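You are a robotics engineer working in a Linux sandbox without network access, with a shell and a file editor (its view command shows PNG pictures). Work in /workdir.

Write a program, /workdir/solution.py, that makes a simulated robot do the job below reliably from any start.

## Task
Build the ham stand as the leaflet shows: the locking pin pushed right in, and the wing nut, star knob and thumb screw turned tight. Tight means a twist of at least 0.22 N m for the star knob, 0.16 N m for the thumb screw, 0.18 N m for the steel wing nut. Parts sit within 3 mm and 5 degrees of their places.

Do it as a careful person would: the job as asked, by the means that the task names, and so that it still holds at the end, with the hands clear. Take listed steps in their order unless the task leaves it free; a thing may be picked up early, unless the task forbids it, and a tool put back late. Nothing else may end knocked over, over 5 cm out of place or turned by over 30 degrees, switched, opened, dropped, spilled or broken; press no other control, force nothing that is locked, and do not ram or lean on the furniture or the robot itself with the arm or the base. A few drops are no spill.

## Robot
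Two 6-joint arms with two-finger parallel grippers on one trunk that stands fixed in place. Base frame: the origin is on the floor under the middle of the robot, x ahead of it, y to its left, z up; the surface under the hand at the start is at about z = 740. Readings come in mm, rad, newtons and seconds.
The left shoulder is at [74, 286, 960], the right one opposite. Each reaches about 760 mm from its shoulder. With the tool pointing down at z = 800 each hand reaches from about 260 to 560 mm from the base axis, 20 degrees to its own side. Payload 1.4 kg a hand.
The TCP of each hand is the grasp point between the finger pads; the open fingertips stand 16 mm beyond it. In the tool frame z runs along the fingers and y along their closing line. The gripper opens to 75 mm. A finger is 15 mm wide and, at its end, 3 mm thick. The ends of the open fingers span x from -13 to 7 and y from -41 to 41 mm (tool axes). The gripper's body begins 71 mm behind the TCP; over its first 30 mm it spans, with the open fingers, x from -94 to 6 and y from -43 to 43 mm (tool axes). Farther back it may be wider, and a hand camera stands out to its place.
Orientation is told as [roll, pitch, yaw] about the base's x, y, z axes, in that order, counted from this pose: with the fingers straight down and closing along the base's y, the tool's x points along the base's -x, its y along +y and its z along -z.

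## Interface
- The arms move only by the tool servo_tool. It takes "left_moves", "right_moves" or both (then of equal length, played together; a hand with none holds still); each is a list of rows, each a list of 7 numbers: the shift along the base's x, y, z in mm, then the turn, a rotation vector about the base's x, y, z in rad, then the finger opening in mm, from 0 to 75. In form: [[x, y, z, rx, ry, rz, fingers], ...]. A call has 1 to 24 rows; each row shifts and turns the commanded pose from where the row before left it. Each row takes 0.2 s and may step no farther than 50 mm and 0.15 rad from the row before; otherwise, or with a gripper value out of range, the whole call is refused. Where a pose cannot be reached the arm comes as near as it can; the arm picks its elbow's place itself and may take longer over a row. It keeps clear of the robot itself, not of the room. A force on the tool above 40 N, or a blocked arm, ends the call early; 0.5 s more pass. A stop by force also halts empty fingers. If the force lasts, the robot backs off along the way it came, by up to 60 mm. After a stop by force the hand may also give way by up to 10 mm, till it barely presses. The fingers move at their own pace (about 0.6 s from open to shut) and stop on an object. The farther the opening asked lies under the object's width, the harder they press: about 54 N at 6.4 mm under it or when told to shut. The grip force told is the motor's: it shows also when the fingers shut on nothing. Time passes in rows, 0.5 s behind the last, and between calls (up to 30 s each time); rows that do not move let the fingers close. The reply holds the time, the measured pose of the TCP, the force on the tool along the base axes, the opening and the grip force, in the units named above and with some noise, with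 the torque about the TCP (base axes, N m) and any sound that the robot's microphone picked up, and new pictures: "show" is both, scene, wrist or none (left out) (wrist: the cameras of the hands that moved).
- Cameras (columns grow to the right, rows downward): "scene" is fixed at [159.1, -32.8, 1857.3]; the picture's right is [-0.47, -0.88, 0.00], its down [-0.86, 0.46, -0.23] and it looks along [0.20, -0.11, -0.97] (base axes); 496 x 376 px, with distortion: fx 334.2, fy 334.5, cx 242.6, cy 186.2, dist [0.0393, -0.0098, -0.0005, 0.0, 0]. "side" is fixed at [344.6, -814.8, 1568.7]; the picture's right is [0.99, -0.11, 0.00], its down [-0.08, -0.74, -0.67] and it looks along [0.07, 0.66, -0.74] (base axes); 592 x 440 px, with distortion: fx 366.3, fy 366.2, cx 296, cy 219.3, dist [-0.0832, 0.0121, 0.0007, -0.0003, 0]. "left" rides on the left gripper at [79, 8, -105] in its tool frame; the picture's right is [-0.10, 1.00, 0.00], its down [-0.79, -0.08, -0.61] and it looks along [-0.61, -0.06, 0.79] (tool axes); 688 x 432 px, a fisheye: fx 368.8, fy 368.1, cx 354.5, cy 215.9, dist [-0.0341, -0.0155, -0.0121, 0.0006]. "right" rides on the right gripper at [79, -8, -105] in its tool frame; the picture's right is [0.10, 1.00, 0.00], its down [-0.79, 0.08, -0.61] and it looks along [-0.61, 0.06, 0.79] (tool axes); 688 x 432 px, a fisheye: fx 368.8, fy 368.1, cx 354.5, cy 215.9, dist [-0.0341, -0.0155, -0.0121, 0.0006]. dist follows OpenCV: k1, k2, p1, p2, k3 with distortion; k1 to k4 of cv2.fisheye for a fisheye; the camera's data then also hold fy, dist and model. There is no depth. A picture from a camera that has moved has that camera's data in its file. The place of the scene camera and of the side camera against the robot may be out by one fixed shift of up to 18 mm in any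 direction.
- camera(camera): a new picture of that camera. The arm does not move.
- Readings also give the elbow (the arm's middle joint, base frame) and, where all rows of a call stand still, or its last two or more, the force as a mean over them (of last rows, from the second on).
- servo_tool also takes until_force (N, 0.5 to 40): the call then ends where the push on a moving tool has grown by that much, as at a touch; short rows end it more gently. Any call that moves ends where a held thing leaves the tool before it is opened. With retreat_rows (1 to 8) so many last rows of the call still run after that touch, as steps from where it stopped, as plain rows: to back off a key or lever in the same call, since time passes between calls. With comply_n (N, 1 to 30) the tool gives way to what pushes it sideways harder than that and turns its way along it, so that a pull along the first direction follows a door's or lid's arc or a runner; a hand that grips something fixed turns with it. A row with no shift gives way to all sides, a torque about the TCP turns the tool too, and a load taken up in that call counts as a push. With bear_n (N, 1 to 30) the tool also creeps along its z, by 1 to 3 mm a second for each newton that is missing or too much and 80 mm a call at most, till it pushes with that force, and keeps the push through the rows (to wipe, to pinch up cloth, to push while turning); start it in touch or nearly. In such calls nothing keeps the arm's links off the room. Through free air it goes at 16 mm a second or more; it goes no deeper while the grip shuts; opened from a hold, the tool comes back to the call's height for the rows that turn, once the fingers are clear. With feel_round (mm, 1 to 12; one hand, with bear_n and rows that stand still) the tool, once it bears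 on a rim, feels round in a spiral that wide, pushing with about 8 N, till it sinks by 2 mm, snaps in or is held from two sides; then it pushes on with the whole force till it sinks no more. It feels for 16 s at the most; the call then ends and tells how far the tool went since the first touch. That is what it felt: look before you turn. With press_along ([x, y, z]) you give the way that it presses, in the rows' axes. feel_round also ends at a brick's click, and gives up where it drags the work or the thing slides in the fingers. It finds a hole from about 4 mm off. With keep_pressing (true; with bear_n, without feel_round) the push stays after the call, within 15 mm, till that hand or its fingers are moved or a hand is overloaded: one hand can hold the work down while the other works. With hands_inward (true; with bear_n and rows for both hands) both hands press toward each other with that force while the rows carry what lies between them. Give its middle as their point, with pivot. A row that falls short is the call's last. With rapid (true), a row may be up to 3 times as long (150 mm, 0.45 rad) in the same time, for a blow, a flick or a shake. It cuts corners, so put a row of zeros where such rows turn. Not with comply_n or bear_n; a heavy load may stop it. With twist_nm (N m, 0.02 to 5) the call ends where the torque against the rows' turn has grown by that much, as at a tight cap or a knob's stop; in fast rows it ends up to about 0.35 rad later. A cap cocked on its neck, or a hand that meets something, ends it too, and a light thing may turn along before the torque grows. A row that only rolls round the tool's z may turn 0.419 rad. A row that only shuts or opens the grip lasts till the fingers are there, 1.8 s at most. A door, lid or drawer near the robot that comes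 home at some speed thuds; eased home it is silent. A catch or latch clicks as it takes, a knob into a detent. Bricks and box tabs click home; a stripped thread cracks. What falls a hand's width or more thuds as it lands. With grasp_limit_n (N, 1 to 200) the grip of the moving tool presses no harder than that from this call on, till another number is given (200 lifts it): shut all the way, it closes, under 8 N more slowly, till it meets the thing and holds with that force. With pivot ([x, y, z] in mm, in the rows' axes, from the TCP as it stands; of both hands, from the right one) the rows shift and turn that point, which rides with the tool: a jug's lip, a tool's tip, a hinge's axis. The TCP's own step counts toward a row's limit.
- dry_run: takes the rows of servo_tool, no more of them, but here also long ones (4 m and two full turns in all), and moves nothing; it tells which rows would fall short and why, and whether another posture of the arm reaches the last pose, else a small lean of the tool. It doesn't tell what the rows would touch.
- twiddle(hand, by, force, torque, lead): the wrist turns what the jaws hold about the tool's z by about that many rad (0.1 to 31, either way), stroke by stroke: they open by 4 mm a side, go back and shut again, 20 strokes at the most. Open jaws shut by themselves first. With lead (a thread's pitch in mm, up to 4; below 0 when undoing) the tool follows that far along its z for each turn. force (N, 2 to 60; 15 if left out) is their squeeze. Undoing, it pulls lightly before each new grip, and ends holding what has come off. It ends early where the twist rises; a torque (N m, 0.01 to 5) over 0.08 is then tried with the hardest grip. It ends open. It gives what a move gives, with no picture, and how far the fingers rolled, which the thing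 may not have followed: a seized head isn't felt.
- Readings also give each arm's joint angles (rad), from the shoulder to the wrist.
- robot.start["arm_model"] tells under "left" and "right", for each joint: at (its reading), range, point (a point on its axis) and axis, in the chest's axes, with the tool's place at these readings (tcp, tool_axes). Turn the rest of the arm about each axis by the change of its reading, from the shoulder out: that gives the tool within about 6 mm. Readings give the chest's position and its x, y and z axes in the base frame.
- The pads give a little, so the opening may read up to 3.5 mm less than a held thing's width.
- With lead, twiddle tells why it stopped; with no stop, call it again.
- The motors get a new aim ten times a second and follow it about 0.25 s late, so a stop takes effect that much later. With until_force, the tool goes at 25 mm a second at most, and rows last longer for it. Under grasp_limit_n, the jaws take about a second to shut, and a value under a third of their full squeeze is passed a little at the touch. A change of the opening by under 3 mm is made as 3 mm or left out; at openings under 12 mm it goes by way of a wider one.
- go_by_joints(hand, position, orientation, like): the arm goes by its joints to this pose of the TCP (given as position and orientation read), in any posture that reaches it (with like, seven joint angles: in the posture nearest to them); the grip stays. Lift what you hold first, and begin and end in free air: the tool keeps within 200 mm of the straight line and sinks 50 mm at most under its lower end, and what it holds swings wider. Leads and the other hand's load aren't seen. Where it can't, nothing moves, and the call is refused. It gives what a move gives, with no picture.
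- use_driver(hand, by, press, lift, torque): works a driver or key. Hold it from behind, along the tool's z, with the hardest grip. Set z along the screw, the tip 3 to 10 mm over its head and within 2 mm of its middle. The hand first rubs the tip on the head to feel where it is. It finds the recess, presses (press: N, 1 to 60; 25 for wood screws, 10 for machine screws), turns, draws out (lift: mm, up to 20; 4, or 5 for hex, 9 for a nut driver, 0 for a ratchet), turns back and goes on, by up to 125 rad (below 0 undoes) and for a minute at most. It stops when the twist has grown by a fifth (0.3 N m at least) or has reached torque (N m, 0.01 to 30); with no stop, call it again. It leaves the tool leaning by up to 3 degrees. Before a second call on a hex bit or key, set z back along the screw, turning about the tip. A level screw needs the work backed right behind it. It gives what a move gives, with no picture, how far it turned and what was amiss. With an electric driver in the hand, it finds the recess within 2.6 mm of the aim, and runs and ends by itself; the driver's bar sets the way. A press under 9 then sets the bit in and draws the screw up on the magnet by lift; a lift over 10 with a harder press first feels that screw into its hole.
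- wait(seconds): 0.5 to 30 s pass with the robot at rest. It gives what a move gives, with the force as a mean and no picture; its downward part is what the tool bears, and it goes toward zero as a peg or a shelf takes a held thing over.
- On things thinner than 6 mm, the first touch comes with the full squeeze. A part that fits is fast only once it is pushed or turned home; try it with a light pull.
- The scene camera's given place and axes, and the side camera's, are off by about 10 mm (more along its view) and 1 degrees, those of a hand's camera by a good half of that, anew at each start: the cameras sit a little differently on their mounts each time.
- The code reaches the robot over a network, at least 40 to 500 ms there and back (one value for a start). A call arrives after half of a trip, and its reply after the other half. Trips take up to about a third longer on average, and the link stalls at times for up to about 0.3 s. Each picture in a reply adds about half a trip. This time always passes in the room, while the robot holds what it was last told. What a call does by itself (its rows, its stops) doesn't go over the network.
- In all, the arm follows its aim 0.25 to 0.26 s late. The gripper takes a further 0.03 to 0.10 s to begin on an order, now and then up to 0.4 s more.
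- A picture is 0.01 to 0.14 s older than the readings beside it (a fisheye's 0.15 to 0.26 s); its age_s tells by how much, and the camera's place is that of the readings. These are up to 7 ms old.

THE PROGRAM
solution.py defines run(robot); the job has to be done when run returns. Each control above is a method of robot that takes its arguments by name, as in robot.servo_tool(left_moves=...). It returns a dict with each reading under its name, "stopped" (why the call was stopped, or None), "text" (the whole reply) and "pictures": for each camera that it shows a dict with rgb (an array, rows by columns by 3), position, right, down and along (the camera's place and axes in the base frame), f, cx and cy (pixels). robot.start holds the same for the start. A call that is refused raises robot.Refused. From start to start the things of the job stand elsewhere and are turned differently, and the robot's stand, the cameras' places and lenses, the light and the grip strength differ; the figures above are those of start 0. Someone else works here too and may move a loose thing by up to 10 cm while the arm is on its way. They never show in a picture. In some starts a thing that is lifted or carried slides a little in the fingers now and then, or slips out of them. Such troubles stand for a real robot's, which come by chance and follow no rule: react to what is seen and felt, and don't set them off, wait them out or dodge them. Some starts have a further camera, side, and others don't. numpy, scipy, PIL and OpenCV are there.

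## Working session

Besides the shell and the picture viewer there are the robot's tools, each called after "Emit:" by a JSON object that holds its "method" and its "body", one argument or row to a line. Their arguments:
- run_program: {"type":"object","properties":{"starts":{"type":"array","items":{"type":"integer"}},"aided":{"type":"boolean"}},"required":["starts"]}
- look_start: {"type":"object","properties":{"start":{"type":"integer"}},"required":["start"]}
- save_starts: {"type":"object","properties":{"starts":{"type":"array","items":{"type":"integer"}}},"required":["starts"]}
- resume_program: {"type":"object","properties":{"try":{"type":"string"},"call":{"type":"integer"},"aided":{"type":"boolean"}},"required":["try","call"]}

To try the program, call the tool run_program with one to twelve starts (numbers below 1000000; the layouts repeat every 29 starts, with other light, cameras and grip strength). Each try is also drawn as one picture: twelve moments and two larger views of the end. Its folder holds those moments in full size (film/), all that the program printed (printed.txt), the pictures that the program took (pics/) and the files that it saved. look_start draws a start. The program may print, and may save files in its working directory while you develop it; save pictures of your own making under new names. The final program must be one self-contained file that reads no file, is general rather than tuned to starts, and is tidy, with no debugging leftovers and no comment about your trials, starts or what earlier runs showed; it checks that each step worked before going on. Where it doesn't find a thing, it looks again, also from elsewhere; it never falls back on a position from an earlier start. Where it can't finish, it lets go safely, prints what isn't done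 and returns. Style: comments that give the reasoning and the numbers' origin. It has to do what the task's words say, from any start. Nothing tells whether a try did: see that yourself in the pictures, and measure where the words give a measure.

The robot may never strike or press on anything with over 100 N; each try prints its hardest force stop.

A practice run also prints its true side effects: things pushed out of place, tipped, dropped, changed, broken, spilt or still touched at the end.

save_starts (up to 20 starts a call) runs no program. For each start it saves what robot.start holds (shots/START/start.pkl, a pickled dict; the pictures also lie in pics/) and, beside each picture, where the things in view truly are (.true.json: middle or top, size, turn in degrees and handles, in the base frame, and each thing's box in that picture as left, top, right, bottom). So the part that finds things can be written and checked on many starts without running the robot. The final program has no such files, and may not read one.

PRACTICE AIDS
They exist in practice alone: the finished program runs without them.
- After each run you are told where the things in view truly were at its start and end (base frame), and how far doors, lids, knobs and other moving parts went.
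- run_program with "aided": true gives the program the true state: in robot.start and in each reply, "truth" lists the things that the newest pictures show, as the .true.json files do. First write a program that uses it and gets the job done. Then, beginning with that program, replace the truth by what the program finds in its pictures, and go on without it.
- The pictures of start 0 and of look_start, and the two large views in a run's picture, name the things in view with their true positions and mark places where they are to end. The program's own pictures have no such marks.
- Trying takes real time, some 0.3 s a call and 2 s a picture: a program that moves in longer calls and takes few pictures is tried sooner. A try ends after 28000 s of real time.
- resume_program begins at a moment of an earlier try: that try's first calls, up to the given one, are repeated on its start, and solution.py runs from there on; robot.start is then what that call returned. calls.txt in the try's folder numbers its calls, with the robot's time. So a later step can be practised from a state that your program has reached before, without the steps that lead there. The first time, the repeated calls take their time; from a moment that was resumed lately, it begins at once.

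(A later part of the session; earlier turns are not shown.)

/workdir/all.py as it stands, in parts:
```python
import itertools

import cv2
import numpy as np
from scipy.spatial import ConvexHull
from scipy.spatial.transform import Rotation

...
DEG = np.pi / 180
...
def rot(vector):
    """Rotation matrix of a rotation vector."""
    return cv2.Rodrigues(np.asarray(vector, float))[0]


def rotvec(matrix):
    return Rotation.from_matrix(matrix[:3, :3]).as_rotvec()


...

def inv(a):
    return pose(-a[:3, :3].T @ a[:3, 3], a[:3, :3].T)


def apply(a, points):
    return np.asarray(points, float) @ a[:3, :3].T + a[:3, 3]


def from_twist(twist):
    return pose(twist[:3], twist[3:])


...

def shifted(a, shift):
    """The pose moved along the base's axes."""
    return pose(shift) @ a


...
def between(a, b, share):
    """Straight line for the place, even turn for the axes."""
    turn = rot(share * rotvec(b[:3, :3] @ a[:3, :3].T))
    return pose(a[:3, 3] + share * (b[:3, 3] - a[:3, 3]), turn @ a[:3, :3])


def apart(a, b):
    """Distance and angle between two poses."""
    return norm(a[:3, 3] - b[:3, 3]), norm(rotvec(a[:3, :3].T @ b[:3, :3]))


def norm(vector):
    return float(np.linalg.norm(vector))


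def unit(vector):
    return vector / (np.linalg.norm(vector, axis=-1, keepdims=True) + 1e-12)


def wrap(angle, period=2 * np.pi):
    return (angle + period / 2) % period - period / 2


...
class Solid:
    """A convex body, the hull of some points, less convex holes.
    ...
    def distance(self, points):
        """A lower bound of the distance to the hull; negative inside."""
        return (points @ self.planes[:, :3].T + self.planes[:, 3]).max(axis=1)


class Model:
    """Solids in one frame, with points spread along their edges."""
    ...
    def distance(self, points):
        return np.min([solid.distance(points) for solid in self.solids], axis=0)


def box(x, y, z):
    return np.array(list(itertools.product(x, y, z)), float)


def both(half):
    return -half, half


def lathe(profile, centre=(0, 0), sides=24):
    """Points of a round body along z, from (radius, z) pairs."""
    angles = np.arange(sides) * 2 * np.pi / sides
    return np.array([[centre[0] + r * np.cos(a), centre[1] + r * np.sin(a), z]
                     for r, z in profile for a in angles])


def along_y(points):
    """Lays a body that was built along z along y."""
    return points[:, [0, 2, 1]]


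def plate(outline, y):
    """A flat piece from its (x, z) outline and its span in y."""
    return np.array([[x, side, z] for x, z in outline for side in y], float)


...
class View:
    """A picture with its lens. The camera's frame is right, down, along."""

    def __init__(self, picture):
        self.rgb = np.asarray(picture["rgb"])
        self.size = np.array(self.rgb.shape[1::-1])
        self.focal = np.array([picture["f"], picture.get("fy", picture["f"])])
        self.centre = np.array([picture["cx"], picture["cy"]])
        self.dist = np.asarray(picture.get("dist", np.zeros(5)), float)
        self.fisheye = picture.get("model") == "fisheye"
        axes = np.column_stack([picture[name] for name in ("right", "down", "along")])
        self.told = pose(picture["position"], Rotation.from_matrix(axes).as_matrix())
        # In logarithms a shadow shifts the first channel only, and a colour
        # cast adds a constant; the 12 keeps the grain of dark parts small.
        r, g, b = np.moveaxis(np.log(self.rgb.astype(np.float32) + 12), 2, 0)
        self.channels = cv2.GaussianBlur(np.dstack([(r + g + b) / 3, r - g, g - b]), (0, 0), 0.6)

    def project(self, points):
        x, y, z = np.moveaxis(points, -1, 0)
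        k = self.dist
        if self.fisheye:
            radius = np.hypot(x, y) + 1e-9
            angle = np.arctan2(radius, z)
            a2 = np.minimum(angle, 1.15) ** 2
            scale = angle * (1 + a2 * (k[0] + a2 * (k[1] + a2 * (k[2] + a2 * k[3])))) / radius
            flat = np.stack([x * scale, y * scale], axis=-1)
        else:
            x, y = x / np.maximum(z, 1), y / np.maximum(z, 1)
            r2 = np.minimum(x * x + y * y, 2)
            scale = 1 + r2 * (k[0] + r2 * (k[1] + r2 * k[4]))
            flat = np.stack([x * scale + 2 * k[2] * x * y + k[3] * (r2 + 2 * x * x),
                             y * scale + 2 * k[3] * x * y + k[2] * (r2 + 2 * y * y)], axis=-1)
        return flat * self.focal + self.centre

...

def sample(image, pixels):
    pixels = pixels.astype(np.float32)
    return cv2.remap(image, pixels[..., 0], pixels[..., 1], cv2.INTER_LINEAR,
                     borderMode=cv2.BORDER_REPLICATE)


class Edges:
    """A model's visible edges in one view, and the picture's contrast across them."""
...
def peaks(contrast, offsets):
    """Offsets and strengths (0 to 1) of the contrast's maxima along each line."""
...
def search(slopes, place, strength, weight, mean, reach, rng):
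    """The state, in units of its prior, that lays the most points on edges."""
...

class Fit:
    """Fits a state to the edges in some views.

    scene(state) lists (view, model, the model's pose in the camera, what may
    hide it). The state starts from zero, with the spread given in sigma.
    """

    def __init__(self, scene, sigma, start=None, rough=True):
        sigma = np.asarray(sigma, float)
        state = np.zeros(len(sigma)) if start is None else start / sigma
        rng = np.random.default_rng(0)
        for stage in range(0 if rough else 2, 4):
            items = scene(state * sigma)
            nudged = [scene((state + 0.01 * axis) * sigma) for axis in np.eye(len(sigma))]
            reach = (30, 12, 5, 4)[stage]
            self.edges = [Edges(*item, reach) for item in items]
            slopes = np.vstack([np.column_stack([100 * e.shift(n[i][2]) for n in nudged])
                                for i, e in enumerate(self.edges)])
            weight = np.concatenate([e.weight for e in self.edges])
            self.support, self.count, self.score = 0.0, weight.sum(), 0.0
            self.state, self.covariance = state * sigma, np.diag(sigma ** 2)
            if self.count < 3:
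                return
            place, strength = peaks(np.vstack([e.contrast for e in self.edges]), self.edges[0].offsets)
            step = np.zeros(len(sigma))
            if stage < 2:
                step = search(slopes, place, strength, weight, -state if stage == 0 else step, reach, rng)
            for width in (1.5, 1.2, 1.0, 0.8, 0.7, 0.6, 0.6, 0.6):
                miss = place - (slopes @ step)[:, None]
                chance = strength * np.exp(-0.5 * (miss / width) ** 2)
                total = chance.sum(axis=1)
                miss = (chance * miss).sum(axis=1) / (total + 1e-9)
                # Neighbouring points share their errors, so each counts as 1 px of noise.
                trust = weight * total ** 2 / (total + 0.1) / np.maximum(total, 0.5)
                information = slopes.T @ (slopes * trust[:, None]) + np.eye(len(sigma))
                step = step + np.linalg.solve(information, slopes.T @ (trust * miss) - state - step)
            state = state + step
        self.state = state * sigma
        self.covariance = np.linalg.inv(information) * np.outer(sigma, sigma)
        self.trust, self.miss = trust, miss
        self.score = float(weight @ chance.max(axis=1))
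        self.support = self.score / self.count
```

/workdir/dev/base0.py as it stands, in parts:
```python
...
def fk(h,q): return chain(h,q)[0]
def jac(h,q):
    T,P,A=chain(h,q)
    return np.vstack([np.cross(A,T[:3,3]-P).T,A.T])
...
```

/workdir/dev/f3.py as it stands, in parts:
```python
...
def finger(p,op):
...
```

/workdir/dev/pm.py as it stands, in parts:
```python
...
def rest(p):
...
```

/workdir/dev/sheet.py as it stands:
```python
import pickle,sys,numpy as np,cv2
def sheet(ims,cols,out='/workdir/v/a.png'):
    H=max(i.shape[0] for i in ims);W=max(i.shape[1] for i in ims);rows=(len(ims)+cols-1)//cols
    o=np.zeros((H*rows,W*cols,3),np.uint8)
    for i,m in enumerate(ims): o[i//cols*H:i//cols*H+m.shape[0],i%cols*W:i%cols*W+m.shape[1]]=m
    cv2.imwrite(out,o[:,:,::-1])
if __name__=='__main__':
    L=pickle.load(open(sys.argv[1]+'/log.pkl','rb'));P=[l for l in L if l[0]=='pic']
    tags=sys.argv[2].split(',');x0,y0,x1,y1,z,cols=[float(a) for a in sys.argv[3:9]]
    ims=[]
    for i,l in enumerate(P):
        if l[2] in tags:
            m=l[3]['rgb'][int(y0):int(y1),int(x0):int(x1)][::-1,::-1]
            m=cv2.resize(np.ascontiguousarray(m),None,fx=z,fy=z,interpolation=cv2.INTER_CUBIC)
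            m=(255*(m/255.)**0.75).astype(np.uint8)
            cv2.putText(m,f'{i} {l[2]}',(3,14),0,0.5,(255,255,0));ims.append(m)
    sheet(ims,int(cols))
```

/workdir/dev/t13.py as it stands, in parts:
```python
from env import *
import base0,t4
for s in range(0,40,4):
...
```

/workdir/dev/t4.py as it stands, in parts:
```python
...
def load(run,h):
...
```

```bash
cd /workdir; mkdir -p old; cp -r src old/src0; python - <<'E'
s=open('src/a_geometry.py').read()
s=s.replace('''def shifted(a, shift):''','''def adjoint(a):
    """Carries a small twist from the frame a into the frame that a is given in."""
    out = np.kron(np.eye(2), a[:3, :3])
    out[:3, 3:] = np.cross(a[:3, 3], a[:3, :3].T).T
    return out


def shifted(a, shift):''')
s=s.replace('''def inv(a):
    return pose(-a[:3, :3].T @ a[:3, 3], a[:3, :3].T)


def apply(a, points):
    return np.asarray(points, float) @ a[:3, :3].T + a[:3, 3]
''','''def yawed(angle, place=(0, 0, 0)):
    return pose(place, angle * Z)


def inv(a):
    return np.linalg.inv(a)


def apply(a, points):
    """Moves points by a pose, or by each of a stack of poses."""
    shift = a[..., :3, 3] if a.ndim == 2 else a[..., None, :3, 3]
    return np.asarray(points, float) @ np.swapaxes(a[..., :3, :3], -1, -2) + shift
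''')
s=s.replace('''def along_y(points):''','''def along_x(points):
    """Lays a body that was built along z along x."""
    return points[:, [2, 0, 1]]


def along_y(points):''')
s=s.replace('''        return (points @ self.planes[:, :3].T + self.planes[:, 3]).max(axis=1)
''','''        return (points @ self.planes[:, :3].T + self.planes[:, 3]).max(axis=-1)

    def gap(self, points):
        """The same, but a point in a hole is outside."""
        return np.max([self.distance(points)] + [-hole.distance(points) for hole in self.holes], axis=0)
''')
s=s.replace('''        return np.min([solid.distance(points) for solid in self.solids], axis=0)
''','''        return np.min([solid.distance(points) for solid in self.solids], axis=0)

    def gap(self, points):
        return np.min([solid.gap(points) for solid in self.solids], axis=0)
''')
open('src/a_geometry.py','w').write(s)
E
cat > src/b_parts.py <<'E'


# ------------------------------------------------------------------ the parts
# All sizes were measured on close pictures of the parts, to about 0.3 mm.

TABLE = 740.0
HALF_TURN = yawed(np.pi)
UPRIGHT = np.eye(4)


class Kind:
    """What is known of a part before it is seen.

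    rests: the ways it can lie on a level top, as poses on that top.
    same: turns that leave it as it is; alike: turns that change it little.
    pinches: (middle, closing line, width) of the places to take it by.
    """

    def __init__(self, name, colour, solids, step, rests=(UPRIGHT,), same=(), alike=(), pinches=()):
        self.name, self.colour, self.model = name, colour, Model(solids, step)
        self.same, self.alike, self.pinches = [np.eye(4), *same], [np.eye(4), *alike], pinches
        self.rests = [shifted(rest, -Z * apply(rest, self.model.corners)[:, 2].min()) for rest in rests]
        cells = np.unique((self.model.points / 5).round(), axis=0, return_index=True)[1]
        self.skin = self.model.points[cells]


def lying(axis, degrees=90):
    return pose(turn=axis * degrees * DEG)


def mirrored(outline):
    return [(-x, z) for x, z in outline]


def bore(radius, z, centre=(0, 0)):
    return lathe([(radius, z[0]), (radius, z[1])], centre, 16)


def make_board():
    """Origin on the table under its middle, x toward the socket."""
    tray = Solid(box((-25, 95.3), both(46.1), (23.8, 24)))  # only its rim shows
    cross = [Solid(along_y(bore(4.3, (15.3 * side, 34.8 * side), (150, 46)))) for side in (-1, 1)]
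    mortise = Solid(box((134.7, 165.3), both(15.3), (24, 64)))
    return Kind("board", "wood", [
        Solid(box(both(200), both(80), (6, 24)), [tray]),
        Solid(box((115.2, 184.8), both(34.8), (24, 64)), [mortise, *cross]),
        Solid(lathe([(4, 24), (4, 32), (3, 33)], (-150, 0), 16)),
        Solid(lathe([(3.2, 24), (3.2, 40.5), (1.7, 42)], (-68, 0), 16)),
    ], 3.0, alike=[HALF_TURN])


def make_rest():
    """Origin under the peg hole, x along the tail."""
    solids = [Solid(box((-30, 100), both(20), (0, 3)), [Solid(bore(4.1, (0, 3))), Solid(bore(3.2, (0, 3), (82, 0)))])]
    wing = np.array([(-30, 20, 15), (22.2, 20, 15), (-22, 58.2, 48.2), (14, 58.2, 48.2)])
    for side in (-1, 1):
        solids.append(Solid(box((-30, 51.5), (17 * side, 20 * side), (3, 15.8))))
        solids.append(Solid(np.vstack([wing, wing + (0, -2.1, 2.1)]) * (1, side, 1)))
        solids.append(Solid(lathe([(2.3, 3), (2.3, 17), (0.3, 23)], (18 * side, 0), 10), smooth=True))
    return Kind("spiked rest", "steel", solids, 2.0, pinches=[((x, 0, 9), Y, 40) for x in (34, 44)])


def make_nut():
    """Origin under the hub, wings along x."""
    wing = [(5, 1.3), (11.3, 4), (18, 12.3), (17.2, 18.8), (13.7, 21), (10.3, 20.3), (5, 9.7)]
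    return Kind("wing nut", "steel", [
        Solid(lathe([(6.8, 0), (6.6, 10)], sides=20), [Solid(bore(3, (0, 10)))]),
        Solid(plate(wing, both(1.7))), Solid(plate(mirrored(wing), both(1.7))),
    ], 1.0, rests=[lying(X), UPRIGHT], same=[HALF_TURN], pinches=[((0, 0, 15), X, 36)])


def make_upright():
    """Origin under its foot, the cross hole along y."""
    return Kind("upright", "wood", [
        Solid(box(both(15), both(15), (0, 150)), [Solid(along_y(bore(4.4, both(15), (0, 17))))]),
        Solid(np.vstack([box(both(9), both(9), (150, 166.3)), box(both(6), both(6), (169.5,))])),
        Solid(lathe([(3.8, 169.5), (3.8, 184), (2.8, 185)], sides=16)),
    ], 2.0, rests=[UPRIGHT, lying(X), lying(Y)], same=[HALF_TURN], alike=[yawed(90 * DEG)],
        pinches=[((0, 0, z), axis, 30) for z in (135, 100) for axis in (X, Y)])


def make_pin():
    """Origin where the shaft leaves the head, the shaft along y."""
    return Kind("locking pin", "wood", [
        Solid(box(both(10.8), (-23.5, 0), both(10.8))),
        Solid(along_y(lathe([(4, 0), (4, 60.5), (2.5, 62.5)], sides=16))),
    ], 1.5, same=[lying(Y, angle) for angle in (90, 180, 270)],
        pinches=[((0, -12, 0), axis, 21.6) for axis in (X, Z)])


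def make_arm():
    """Origin under the big hole, the small one toward -x."""
    holes = [Solid(box(both(9.1), both(9.1), (0, 20))), Solid(box((-86.1, -73.9), both(6.1), (0, 20)))]
    return Kind("wooden arm", "wood", [Solid(box((-105, 25), both(20), (0, 20)), holes)], 2.0,
                same=[pose((0, 0, 20), np.pi * X)], alike=[yawed(np.pi, (-80, 0, 0))],
                pinches=[((x, 0, 10), Y, 40) for x in (-20, -45)])


def make_knob():
    """Origin under the hub. Its lobes are rounded, so only their silhouette counts."""
    lobe = np.array([[r * np.cos(a * DEG), side * r * np.sin(a * DEG), 0]
                     for r, a in ((19.9, 4), (18.8, 12), (16.3, 32)) for side in (-1, 1)] + [[-3, 0, 0]])
    lobe = np.vstack([lobe + 9.5 * Z, lobe + 19.4 * Z, 0.75 * lobe + 23 * Z])
    turns = [yawed(angle * DEG) for angle in range(0, 360, 60)]
    solids = [Solid(lathe([(14.3, 0), (14.3, 9.5)]), smooth=True)]
    solids += [Solid(apply(turn, lobe), smooth=True) for turn in turns]
    return Kind("star knob", "dark", solids, 1.5, same=turns[1:], alike=[yawed(30 * DEG)],
                pinches=[((0, 0, 14), turn[:3, 1], 35) for turn in turns[:3]])


def make_ring():
    """Origin on top of the square peg, the ring's axis along x."""
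    def hoop(radius):
        return along_x(lathe([(radius, -11), (radius, 11)], (0, 42), 48))
    band = [((0, 33.7 * np.sin(a), 42 + 33.7 * np.cos(a)), X, 22) for a in np.array([0, 50, -50, 90, -90]) * DEG]
    return Kind("hoof ring", "steel", [
        Solid(hoop(35.5), [Solid(hoop(32))]),
        Solid(box(both(11), both(9.4), (74, 86)), [Solid(bore(3.8, (76, 86)))]),
        Solid(box(both(11), both(11), (0, 8.3))),
        Solid(box(both(6), both(6), (-19, 0))),
    ], 2.0, rests=[lying(Y)], same=[HALF_TURN], pinches=[*band, ((0, 0, 81), Y, 18.8)])


def make_screw():
    """Origin at the tip, the paddle along x."""
    paddle = [(8.4, 44), (17, 52), (17, 60.7), (15.5, 63.3), (12, 65)]
    return Kind("thumb screw", "steel", [
        Solid(lathe([(2.9, 0), (3.65, 1), (3.65, 38)], sides=16)),
        Solid(lathe([(8.1, 38), (8.1, 44)], sides=20)),
        Solid(plate(paddle + mirrored(paddle), both(2.2))),
    ], 1.2, rests=[lying(X), UPRIGHT], same=[HALF_TURN], pinches=[((0, 0, 56), X, 34), ((0, 0, 56), Y, 4.4)])


def make_holder():
    holes = [Solid(box((-81, -49), both(16), (5, 45))), Solid(bore(4.4, (7, 45), (70, 0)))]
    return Kind("holder", "wood", [Solid(box(both(95), both(40), (0, 45)), holes)], 3.0, alike=[HALF_TURN])


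def make_leaflet():
    """Origin under the middle of its lower edge; it leans back along y."""
    face = box(both(210), (0, 1), (0,))
    return Kind("leaflet", "steel", [Solid(np.vstack([face, face + (0, 192, 265), face + (0, 192, 0)]))], 8.0)


BOARD, REST, NUT, POST, PIN = make_board(), make_rest(), make_nut(), make_upright(), make_pin()
ARM, KNOB, RING, SCREW = make_arm(), make_knob(), make_ring(), make_screw()
HOLDER, LEAFLET = make_holder(), make_leaflet()

# ------------------------------------------------------------------ the hand
# A finger, measured on its silhouette: at each z of the tool its back edge
# and its thickness. Its front edge is straight, at x = 7, and its inner face
# draws back by 3 mm from tip to root.

FINGER_Z = np.array([16, 4.4, -10.2, -52.2])
FINGER_BACK = np.array([-3.4, -16.7, -29, -63.6])
FINGER_THICK = np.array([2.5, 4.4, 6.4, 21.5])


def finger_faces(z):
    """y of the inner and the outer face of a shut finger."""
    inner = 3.07 * (16 - z) / 70 - 0.15
    return inner, inner + np.interp(-z, -FINGER_Z, FINGER_THICK)


@functools.lru_cache(maxsize=None)
def fingers(opening):
    solids = []
    for side in (-1, 1):
        levels = [box((back, 6.9), side * (opening / 2 + np.array(finger_faces(z))), (z,))
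                  for z, back in zip(FINGER_Z, FINGER_BACK)]
        solids += [Solid(np.vstack(levels[:3]), smooth=True), Solid(np.vstack(levels[2:]), smooth=True)]
    return Model(solids)


PALM = Model([Solid(box((-94, 9), both(66), (-100, -50)))], 50)


@functools.lru_cache(maxsize=None)
def hand_balls(opening):
    """Balls (x, y, z, radius) that cover the hand, finest at the fingertips."""
    balls = []
    for z in (16, 12, 8, 3, -3, -10, -20, -30, -41):
        back = np.interp(-z, -FINGER_Z, FINGER_BACK)
        for x in np.linspace(back, 7, int((7 - back) / (5 if z > -12 else 12)) + 2):
            balls += [(x, side * (opening / 2 + y), z, 0) for y in finger_faces(z) for side in (-1, 1)]
    span = max(opening / 2 + 23, 43) - 8
    balls += [(x, y, -57, 8) for x in np.linspace(-87, 0, 7) for y in np.linspace(-span, span, 7)]
    balls += [(x, y, -82, 18) for x in (-76, -44, -12) for y in (-28, 0, 28)]
    balls += [(-44, 0, z, 32) for z in (-115, -145)]                   # the motors
    balls += [(x, 0, -135, 12) for x in (0, 25, 50)]                   # the camera's bracket
    balls += [(87 + 0.79 * a, y, -115 + 0.61 * a, 17) for a in (-11, 11) for y in (-19, 0, 19)]  # the camera
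    return np.array(balls)
E
python - <<'E'
s=open('/workdir/src/a_geometry.py').read()
s=s.replace("import itertools\n","import functools\nimport itertools\n")
open('/workdir/src/a_geometry.py','w').write(s)
s=open('/workdir/src/c_vision.py').read()
i=s.index('class Fit:')
s=s[:i]+'''class Fit:
    """Fits a model's pose in one view to the edges, starting from a guess.

    prior is the covariance of the guess, as a twist in the model's frame;
    others lists what may hide the model, as (model, pose in the camera, margin).
    """

    def __init__(self, view, model, guess, prior, others):
        root = np.linalg.cholesky(prior)
        state, rng = np.zeros(6), np.random.default_rng(0)
        self.twist, self.covariance, self.seen = np.zeros(6), prior, guess
        self.count = self.score = self.support = self.evidence = self.surprise = 0.0
        # The search reaches three times as far as the guess is unsure.
        corners = [view.project(apply(guess @ from_twist(0.1 * axis), model.corners)) for axis in (0 * root[0], *root.T)]
        spread = 10 * np.median(np.sqrt(((corners[1:] - corners[0]) ** 2).sum(axis=(0, 2))))
        reaches = [reach for reach in (min(round(2.5 * spread), 45), 10) if 6 < reach <= 2.5 * spread + 1]
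        for stage, reach in enumerate(reaches + [5, 4]):
            edges = Edges(view, model, guess @ from_twist(root @ state), others, reach)
            if edges.weight.sum() < 3:
                return
            slopes = np.column_stack([100 * edges.shift(guess @ from_twist(root @ (state + 0.01 * axis)))
                                      for axis in np.eye(6)])
            place, strength = peaks(edges.contrast, edges.offsets)
            step = np.zeros(6)
            if stage < max(len(reaches), 1) and spread > 1:
                step = search(slopes, place, strength, edges.weight, -state, reach, rng)
            for width in (1.5, 1.2, 1.0, 0.8, 0.7, 0.6, 0.6, 0.6):
                miss = place - (slopes @ step)[:, None]
                chance = strength * np.exp(-0.5 * (miss / width) ** 2)
                total = chance.sum(axis=1)
                miss = (chance * miss).sum(axis=1) / (total + 1e-9)
                # Neighbouring points share their errors, so each counts as 1 px of noise.
                trust = edges.weight * total ** 2 / (total + 0.1) / np.maximum(total, 0.5)
                information = slopes.T @ (slopes * trust[:, None]) + np.eye(6)
                step = step + np.linalg.solve(information, slopes.T @ (trust * miss) - state - step)
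            state = state + step
        self.twist, self.covariance = root @ state, root @ np.linalg.inv(information) @ root.T
        self.seen, self.surprise = guess @ from_twist(self.twist), float(state @ state)
        self.count, self.score = float(edges.weight.sum()), float(edges.weight @ chance.max(axis=1))
        self.support = self.score / self.count
        # A wrong pose still finds edges under about a third of its points.
        self.evidence = self.score - 0.35 * self.count - 0.5 * self.surprise
'''
s=s.replace('''        self.size = np.array(self.rgb.shape[1::-1])
        self.focal = np.array([picture["f"], picture.get("fy", picture["f"])])
''','''        self.size = np.array(self.rgb.shape[1::-1])
        self.focal = np.array([picture["f"], picture["fy"]])
''').replace('''        self.dist = np.asarray(picture.get("dist", np.zeros(5)), float)
        self.fisheye = picture.get("model") == "fisheye"
''','''        self.dist = np.asarray(picture["dist"], float)
''')
a=s.index('        k = self.dist');b=s.index('def sample')
s=s[:a]+'''        k, radius = self.dist, np.hypot(x, y) + 1e-9
        angle = np.arctan2(radius, z)
        a2 = np.minimum(angle, 1.15) ** 2
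        scale = angle * (1 + a2 * (k[0] + a2 * (k[1] + a2 * (k[2] + a2 * k[3])))) / radius
        return np.stack([x * scale, y * scale], axis=-1) * self.focal + self.centre

    def inside(self, pixels, margin=4):
        # The lens's circle ends about 355 px from the middle.
        return (((pixels > margin) & (pixels < self.size - 1 - margin)).all(axis=-1)
                & (np.linalg.norm(pixels - self.centre, axis=-1) < 345))


'''+s[b:]
s=s.replace('"""A picture with its lens.','"""A hand camera\'s picture with its fisheye lens.')
open('/workdir/src/c_vision.py','w').write(s)
E
cat > src/d_belief.py <<'E'


# ------------------------------------------------------------------ what is believed
# The arms' errors, the cameras' mounts and the poses of all things share one
# Kalman filter, so that a picture of one thing also corrects the rest.

class Belief:
    def __init__(self):
        self.covariance, self.members = np.zeros((0, 0)), []

    def join(self, member, sigma):
        start = len(self.covariance)
        self.covariance = block_diag(self.covariance, np.diag(np.square(sigma)))
        self.members.append(member)
        return slice(start, len(self.covariance))

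    def predict(self, slopes):
        return slopes @ self.covariance @ slopes.T

    def learn(self, slopes, prior, mean, covariance):
        """A quantity that depends on the state went from (0, prior) to (mean, covariance)."""
        gain = np.linalg.solve(prior, slopes @ self.covariance).T
        self.covariance -= gain @ (prior - covariance) @ gain.T
        self.covariance = (self.covariance + self.covariance.T) / 2
        for member in self.members:
            member.correct((gain @ mean)[member.slot])

    def fade(self, slot, keep, noise):
        """Scales some errors by keep and adds noise (a covariance) to them."""
        self.covariance[slot] *= np.reshape(keep, (-1, 1))
        self.covariance[:, slot] *= keep
        self.covariance[slot, slot] += noise


class Frame:
    """An uncertain pose, given in its parent's frame (None: the base frame)."""

    def __init__(self, belief, parent, local, sigma):
        self.belief, self.parent, self.local = belief, parent, local
        self.slot = belief.join(self, sigma)

    @property
    def pose(self):
        return self.parent.pose @ self.local if self.parent else self.local

    def slopes(self):
        """How the state's errors move this frame, as a twist in its own axes."""
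        out = np.zeros((6, len(self.belief.covariance)))
        out[:, self.slot] = np.eye(6)
        return out + adjoint(inv(self.local)) @ self.parent.slopes() if self.parent else out

    def slopes_in(self, other):
        return self.slopes() - adjoint(inv(self.pose) @ other.pose) @ other.slopes()

    def correct(self, step):
        self.local = self.local @ from_twist(step)

    def blur(self, sigma, about=None, keep=1.0):
        """Makes the pose less sure, by a spread that is given in the frame about."""
        root = np.diag(sigma) if about is None else adjoint(inv(self.pose) @ about) * sigma
        self.belief.fade(self.slot, keep, root @ root.T)

    def put(self, parent, where, sigma, about=None):
        """Forgets the old pose; where is given in the base frame."""
        self.parent, self.local = parent, inv(parent.pose) @ where if parent else where
        self.blur(sigma, about, keep=0.0)


class Thing(Frame):
    def __init__(self, belief, kind):
        super().__init__(belief, None, np.eye(4), np.ones(6))
        self.kind, self.model = kind, kind.model

    @property
    def middle(self):
        return apply(self.pose, self.model.middle)

    def lay(self, where, shift, turn):
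        """It lies on the table, so its height and tilt are known."""
        about = pose(apply(where, self.model.middle))
        self.put(None, where, [shift, shift, 0.5, 0.02 * self.wobbly, 0.02 * self.wobbly, turn], about)

    @property
    def wobbly(self):
        """Small things can lie askew; big ones lie flat."""
        return min(20 / self.model.radius, 1) ** 2 * 4 + 0.02
E
python - <<'E'
s=open('/workdir/src/a_geometry.py').read()
s=s.replace("from scipy.spatial import ConvexHull\n","from scipy.linalg import block_diag\nfrom scipy.spatial import ConvexHull\nfrom scipy.spatial.distance import cdist\n")
open('/workdir/src/a_geometry.py','w').write(s)
E
cat > src/e_arm.py <<'E'


# ------------------------------------------------------------------ the arms
# Link lengths and joint ranges are those of robot.start["arm_model"]. The
# third of the seven joint readings never moves and is left out.

LOWER = np.array([-2.583, -1.535, 0.035, -1.535, 0.035, -2.059])
UPPER = np.array([3.019, 2.059, 3.054, 1.535, 3.106, 2.059])
TOOL_DOWN = np.diag([-1.0, 1.0, -1.0])
UPPER_ARM, FOREARM, FOREARM_BEND = 264.0, np.hypot(245, 60), np.arctan2(60, 245)
WRIST_DROP, WRIST_IN_TOOL = 74.0, np.array([-44, 0, -166.3])
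OPEN = 75.0


def about_axis(axis, angle):
    return Rotation.from_rotvec(np.reshape(angle, (-1, 1)) * axis).as_matrix().reshape(*np.shape(angle), 3, 3)


def forward(side, joints):
    """Tool poses, and the shoulder, elbow and two wrist points, for any stack of joint angles."""
    q1, q2, q3, q4, q5, q6 = np.moveaxis(joints, -1, 0)
    yaw, fore, hand = -side * q1, q2 + q3 - np.pi / 2 - FOREARM_BEND, q2 + q3 + q4 - np.pi
    out = np.cumsum([20 + 0 * q1, UPPER_ARM * np.sin(q2), FOREARM * np.cos(fore), -WRIST_DROP * np.sin(hand)], axis=0)
    up = np.cumsum([960 + 0 * q1, UPPER_ARM * np.cos(q2), -FOREARM * np.sin(fore), -WRIST_DROP * np.cos(hand)], axis=0)
    points = np.moveaxis(np.stack([60 + out * np.cos(yaw), 300 * side + out * np.sin(yaw), up], axis=-1), 0, -2)
    tools = np.zeros((*np.shape(q1), 4, 4))
    tools[..., :3, :3] = (about_axis(Z, yaw) @ about_axis(Y, hand) @ about_axis(X, side * (q5 - np.pi / 2))
                          @ about_axis(Z, side * q6) @ TOOL_DOWN)
    tools[..., :3, 3] = points[..., 3, :] - tools[..., :3, :3] @ WRIST_IN_TOOL
    tools[..., 3, 3] = 1
    return tools, points


def inverse(side, tools):
    """Joint angles for any stack of tool poses, and their room to the nearest limit (below 0: out of reach)."""
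    wrist = tools[..., :3, 3] + tools[..., :3, :3] @ WRIST_IN_TOOL - (60, 300 * side, 960)
    yaw = np.arctan2(wrist[..., 1], wrist[..., 0])
    cos, sin = np.cos(yaw)[..., None], np.sin(yaw)[..., None]
    x, y, z = np.moveaxis(tools[..., :3, :3] @ TOOL_DOWN, -2, 0)
    x, y = cos * x + sin * y, cos * y - sin * x
    hand = np.arctan2(x[..., 2], z[..., 2])
    out = np.hypot(wrist[..., 0], wrist[..., 1]) - 20 + WRIST_DROP * np.sin(hand)
    up = wrist[..., 2] + WRIST_DROP * np.cos(hand)
    fold = (out ** 2 + up ** 2 - UPPER_ARM ** 2 - FOREARM ** 2) / (2 * UPPER_ARM * FOREARM)
    elbow = np.arccos(fold.clip(-1, 1))
    q2 = np.arctan2(out, up) - np.arctan2(FOREARM * np.sin(elbow), UPPER_ARM + FOREARM * np.cos(elbow))
    q3 = elbow + FOREARM_BEND
    joints = np.stack([-side * yaw, q2, q3, wrap(hand + np.pi - q2 - q3),
                       np.pi / 2 - side * np.arcsin(y[..., 2].clip(-1, 1)),
                       side * np.arctan2(y[..., 0], y[..., 1])], axis=-1)
    # A nearly straight elbow and a wrist folded by nearly 90 degrees count as limits too.
    room = np.minimum(np.minimum(joints - LOWER, UPPER - joints).min(axis=-1), 2 * (0.95 - fold))
    return joints, np.minimum(room, 1.4 - abs(joints[..., 4] - np.pi / 2))


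def jacobian(side, joints):
    """The tool's twist in its own axes for a turn of each joint."""
    tools = forward(side, joints + np.vstack([np.zeros(6), 1e-5 * np.eye(6)]))[0]
    change = inv(tools[0]) @ tools[1:] / 1e-5
    return np.vstack([change[:, :3, 3].T, change[:, 2, 1], change[:, 0, 2], change[:, 1, 0]])


def gravity(side, joints):
    """Torque of the arm's weight on each joint in N m, from rough link masses."""
    tools, points = forward(side, joints + np.vstack([np.zeros(6), 1e-5 * np.eye(6)]))
    energy = points[..., 2] @ [0, 1.25, 0.7, 0.6] + 0.7 * apply(tools, [(-40, 0, -90)])[:, 0, 2]
    return -9.81e-3 * (energy[1:] - energy[0]) / 1e-5


def tool_pose(place, yaw=0.0, pitch=0.0):
    """The fingers point down, then lean forward by pitch; then all turns about the vertical."""
    return pose(place, rot(yaw * Z) @ rot(-pitch * Y) @ TOOL_DOWN)


class Arm:
    """One arm, steered by the true angles of its links.

    A link stands off its motor by a zero error, by the gear's play and by
    sag; these are learnt from pictures. A motor stands off its command by
    friction; that is learnt from the readings.
    """

    # Half the play and the friction lag (at no load, and per N m) in rad, from slow test moves.
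    PLAY = np.array([3.1, 1.5, 0.5, 2.2, 5.2, 8.5]) / 1000
    FRICTION = np.array([6.5, 4, 4, 11, 12, 14]) / 1000
    LOAD_FRICTION = np.array([0, 2.1, 2.6, 5, 16, 0]) / 1000
    # What the model leaves unexplained; it changes as a joint moves.
    WOBBLE = np.array([1.5, 1.5, 2, 3, 4, 4]) / 1000

    def __init__(self, robot, belief, name):
        self.robot, self.belief, self.name = robot, belief, name
        self.side = side = 1 if name == "left" else -1
        self.errors = np.concatenate([np.zeros(6), self.PLAY, np.zeros(12)])
        self.slot = belief.join(self, np.concatenate([
            [0.03] * 6, 0.4 * self.PLAY + 0.0005, [1e-6, 0.001, 0.002, 0.01, 0.01, 1e-6], self.WOBBLE]))
        # The camera's place as told; its true mount is off by some mm, most along its view.
        along = unit(np.array([-0.6094, -0.0599 * side, 0.7906]))
        down = unit(np.cross(along, [-0.0978 * side, 0.9952, 0]))
        self.told_mount = pose((79, 7.85 * side, -104.85), np.column_stack([np.cross(down, along), down, along]))
        self.camera = Frame(belief, self, self.told_mount, [3.5, 3.5, 7, 0.008, 0.008, 0.008])
        self.slack = np.zeros(6)        # where each link is within its play, -1 to 1
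        self.drag = np.zeros((2, 6))    # lag beyond the friction model, going down and up
        self.held, self.grip, self.order = None, None, OPEN
        self.motors = self.command = self.read_motors(robot.start)
        self.read(robot.start)

    # -- where it is

    def read_motors(self, reply):
        axes = Rotation.from_euler("xyz", reply[self.name + "_orientation"]).as_matrix() @ TOOL_DOWN
        return inverse(self.side, pose(reply[self.name + "_position"], axes))[0]

    def read(self, reply):
        self.opening, self.squeeze = reply[self.name + "_opening"], reply[self.name + "_gripper_force"]
        self.force = np.array(reply[self.name + "_ft_force"])
        self.track(self.read_motors(reply))

    def track(self, motors):
        """Takes up a move of the motors: the play first, then the links follow."""
        step, self.motors = motors - self.motors, motors
        self.slack = (self.slack - step / self.errors[6:12].clip(0.0005)).clip(-1, 1)
        self.shake(np.exp(-abs(step) / 0.4))

    def shake(self, keep):
        wobble = slice(self.slot.stop - 6, self.slot.stop)
        self.belief.fade(wobble, keep, np.diag(self.WOBBLE ** 2 * (1 - keep ** 2)))
        self.errors[-6:] *= keep

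    def features(self, motors, slack):
        return np.hstack([np.eye(6), np.diag(slack), np.diag(gravity(self.side, motors)), np.eye(6)])

    @property
    def joints(self):
        return self.motors + self.features(self.motors, self.slack) @ self.errors

    @property
    def pose(self):
        return forward(self.side, self.joints)[0]

    def slopes(self):
        out = np.zeros((6, len(self.belief.covariance)))
        out[:, self.slot] = jacobian(self.side, self.joints) @ self.features(self.motors, self.slack)
        return out

    def correct(self, step):
        self.errors += step

    def solve(self, tools):
        """Link angles for tool poses, and the room that they leave the motors."""
        joints, room = inverse(self.side, tools)
        motors = joints - self.errors[:6]
        return joints, np.minimum(room, np.minimum(motors - LOWER, UPPER - motors).min(axis=-1))

    # -- moving it

    def lag(self, motors, way):
        """How far the command must lead motors that go this way (-1, 1; 0 leaves them at ease)."""
        friction = self.FRICTION + self.LOAD_FRICTION * abs(gravity(self.side, motors))
        return way * friction + (self.drag[0] * (1 - way) + self.drag[1] * (1 + way)) / 2

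    def send(self, commands, opening=None, **options):
        """Plays motor commands, a row each unless the step is too long. Returns why it stopped, if it did."""
        self.order = self.order if opening is None else opening
        steps = [self.command]
        for command in commands:
            command = command.clip(LOWER + 0.003, UPPER - 0.003)
            distance, angle = apart(*forward(self.side, np.array([steps[-1], command]))[0])
            count = int(max(distance / 42, angle / 0.125, abs(command - steps[-1]).max() / 0.125)) + 1
            steps += list(np.linspace(steps[-1], command, count + 1)[1:])
        for first in range(0, len(steps) - 1, 24):
            part = np.array(steps[first:first + 25])
            tools = forward(self.side, part)[0]
            rows = [[*(b[:3, 3] - a[:3, 3]), *rotvec(b[:3, :3] @ a[:3, :3].T), self.order]
                    for a, b in zip(tools, tools[1:])]
            reply = self.robot.servo_tool(**{self.name + "_moves": np.array(rows).tolist()}, **options)
            if not reply["stopped"]:
                for command in part[1:-1]:  # the way the motors took decides where the play lies
                    low, high = (command - self.lag(command, way) for way in (1, -1))
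                    if ((self.motors < low - 0.02) | (self.motors > high + 0.02)).any():
                        self.track(self.motors.clip(low - 0.02, high + 0.02))
            self.read(reply)
            self.command, self.reply = part[-1], reply
            if reply["stopped"]:
                self.command = self.motors
                return reply["stopped"]
        return None

    def commands(self, path):
        """Motor commands that take the links through these angles, and the way each motor goes last."""
        out, way, here = [], np.zeros(6), self.joints
        motors, slack = self.motors, self.slack
        for joints in path:
            moving = abs(joints - here) > 0.0003
            turn = np.where(moving, np.sign(joints - here), way)
            slack = np.where(moving, -turn, slack)
            if (turn != way).any() and not out:  # take up the friction first, so that all joints start together
                out.append(motors + self.lag(motors, turn))
            way, here = turn, np.where(moving, joints, here)
            motors = np.where(moving, joints - self.features(motors, slack) @ self.errors, motors)
            motors = np.where(moving, joints - self.features(motors, slack) @ self.errors, motors)
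            out.append(motors + self.lag(motors, way))
        return out, way, motors

    def follow(self, path, opening=None, free=True, **options):
        """Moves along link angles. In free air the lag that remains is friction, and is learnt."""
        start = self.motors
        commands, way, _ = self.commands(path)
        stopped = self.send(commands + commands[-1:], opening, **options)
        if free and not stopped:
            extra = self.command - self.motors - self.lag(self.motors, way)
            extra = np.where((way * (self.motors - start) > 0.002) | (way * extra > 0), extra.clip(-0.015, 0.015), 0)
            self.drag += extra * np.array([np.where(way < 0, 0.8, 0.2), np.where(way > 0, 0.8, 0.2)]) * abs(way)
        return stopped

    def relax(self, opening=None, **options):
        """Sets the command where the motors are, so that they neither press nor creep."""
        return self.send([self.motors + self.lag(self.motors, np.zeros(6))], opening, **options)

    def line(self, goal, step=8.0):
        """Link angles along the straight line to a tool pose."""
        start = self.pose
        distance, angle = apart(start, goal)
        count = int(max(distance / step, angle * 150 / step)) + 1
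        return self.solve(np.array([between(start, goal, k / count) for k in range(1, count + 1)]))[0]

    def settle(self, goal, within=0.5, point=(0, 0, 0)):
        """Brings the tool to a pose near by, till a point of it is within so many mm."""
        for _ in range(5):
            miss = inv(goal) @ self.pose
            if norm(apply(miss, point) - point) < within and norm(rotvec(miss)) < 0.012 * within:
                break
            if self.follow(self.line(goal)):
                break
        self.relax()

    def look(self):
        view = View(self.robot.camera(camera=self.name)["pictures"][self.name])
        self.track(inverse(self.side, view.told @ inv(self.told_mount))[0])
        return view
E
cat > dev/env.py <<'E'
import glob,pickle,json,sys,time,os
_src=''.join(open(f).read() for f in sorted(glob.glob('/workdir/src/*.py')))
open('/workdir/all.py','w').write(_src);exec(compile(_src,'/workdir/all.py','exec'),globals())
exec(open('/workdir/dev/tools.py').read())
sys.path.insert(0,'/workdir/dev')
from sheet import sheet
def pics(run):
    return [l for l in pickle.load(open(glob.glob(f'/workdir/runs/{run}*/log.pkl')[0],'rb')) if l[0]=='pic']
E
cat > dev/tools.py <<'E'
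import glob,pickle,json,sys,time,os
np.set_printoptions(precision=3,suppress=True,linewidth=200)
def overlay(view,items,z=2,crop=None,pad=15,gam=0.75,flip=True,size=None,label='',thin=1):
    """items: (model, seen, others)"""
    P=[Edges(view,m,s,o,2).pixels[::thin] for m,s,o in items]
    A=np.vstack(P+[np.zeros((0,2))])
    if crop is None:
        if len(A)==0: crop=(0,0,688,432)
        else: crop=(*np.maximum(A.min(0)-pad,0).astype(int),*np.minimum(A.max(0)+pad,view.size).astype(int))
    x0,y0,x1,y1=crop
    if size: z=min(size[0]/(x1-x0),size[1]/(y1-y0))
    m=cv2.resize(view.rgb[y0:y1,x0:x1],None,fx=z,fy=z,interpolation=cv2.INTER_CUBIC)
    m=(255*(m/255.)**gam).astype(np.uint8)
    for k,p in enumerate(P):
        for u,v in (p-[x0,y0]+0.5)*z-0.5:
            cv2.circle(m,(int(u*8),int(v*8)),5,[(255,0,0),(0,0,255),(255,0,255),(0,255,255),(255,255,0)][k%5],-1,cv2.LINE_AA,3)
    if flip: m=np.ascontiguousarray(m[::-1,::-1])
    cv2.putText(m,str(label),(3,14),0,0.5,(255,255,0))
    return m
def rectify(view,S,xr,yr,z=8,grid=5,label=''):
    "plane z=0 of the frame S (in camera)"
    u,v=np.meshgrid(np.arange(xr[0],xr[1],1/z),np.arange(yr[1],yr[0],-1/z))
    px=view.project(apply(S,np.dstack([u,v,0*u]))).astype(np.float32)
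    m=cv2.remap(view.rgb,px[...,0],px[...,1],cv2.INTER_CUBIC);m=(255*(m/255.)**.7).astype(np.uint8)
    for x in range(int(np.ceil(xr[0]/grid))*grid,xr[1],grid):
        for y in range(int(np.ceil(yr[0]/grid))*grid,yr[1],grid):
            cv2.circle(m,(int((x-xr[0])*z),int((yr[1]-y)*z)),1,(255,0,0) if x==0 or y==0 else (0,0,255),-1)
    cv2.putText(m,str(label),(3,14),0,0.5,(255,255,0));return m
E
cd dev; cat > k1.py <<'E'
t0=__import__('time').time()
from env import *
print(time.time()-t0)
import base0,t4
E
sed -i 's/^import base0,t4/import base0/' k1.py; cat >> k1.py <<'E'
rng=np.random.default_rng(0)
for h,s in(('left',1),('right',-1)):
    q=rng.uniform([-0.4,-0.7,0.7,-1.2,0.4,-1.9],[1.1,1.0,2.3,1.45,2.74,1.9],(50,6))
    T,P=forward(s,q);print(max(abs(T[i]-base0.fk(h,q[i])).max() for i in range(50)),abs(inverse(s,T)[0]-q).max(1).round(3))
    print(gravity(s,q[0]),jacobian(s,q[0])[:,0],T[0][:3,:3].T@base0.jac(h,q[0])[:3,0])
t=time.time()
for i in range(100):gravity(1,q[0])
print((time.time()-t)*10,'ms')
T=np.tile(T,(4000,1,1));t=time.time();inverse(1,T);print(time.time()-t)
for k in(BOARD,REST,NUT,POST,PIN,ARM,KNOB,RING,SCREW,HOLDER,LEAFLET):print(k.name,len(k.model.points),len(k.skin),sum(len(s.planes) for s in k.model.solids))
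print(len(hand_balls(50)))
E
python k1.py
```

```text
1.1453254222869873
4.547473508864641e-13 [3.142 0.    0.    0.    0.    0.    0.    0.    0.    0.    0.    0.    0.    0.    0.    0.    0.    0.    0.    0.    0.    0.    0.    0.    0.    0.    0.    0.    0.    0.    0.    0.    0.
 0.    0.    0.    0.    0.    0.    0.    0.    0.    0.    0.    0.    0.    0.    0.    3.142 0.   ]
[-0.    -1.424  0.588 -0.798  0.266  0.016] [-110.036   63.56    36.726   -0.541   -0.59    -0.6  ] [-110.036   63.56    36.727]
9.094947017729282e-13 [0.    0.    0.    0.    0.    0.    0.    0.    0.    0.    0.    0.    0.    0.    0.    0.    0.    4.273 0.    0.    0.    0.    0.    0.    0.    0.    0.    0.    0.    0.    0.    0.    0.
 0.    0.    0.    0.    0.    0.    0.    0.    0.    0.    0.    0.    0.    0.    0.    0.    0.   ]
[-0.     7.467  5.047  1.442 -0.01  -0.025] [482.424 163.812 -97.021  -0.347   0.923  -0.168] [482.425 163.812 -97.018]
0.2999424934387207 ms
1.4920451641082764
board 1760 830 80
spiked rest 1456 388 74
wing nut 562 46 40
upright 768 253 50
locking pin 896 153 40
wooden arm 580 220 6
star knob 1332 233 122
hoof ring 1240 372 68
thumb screw 940 119 68
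holder 592 332 6
leaflet 406 406 6
281
```

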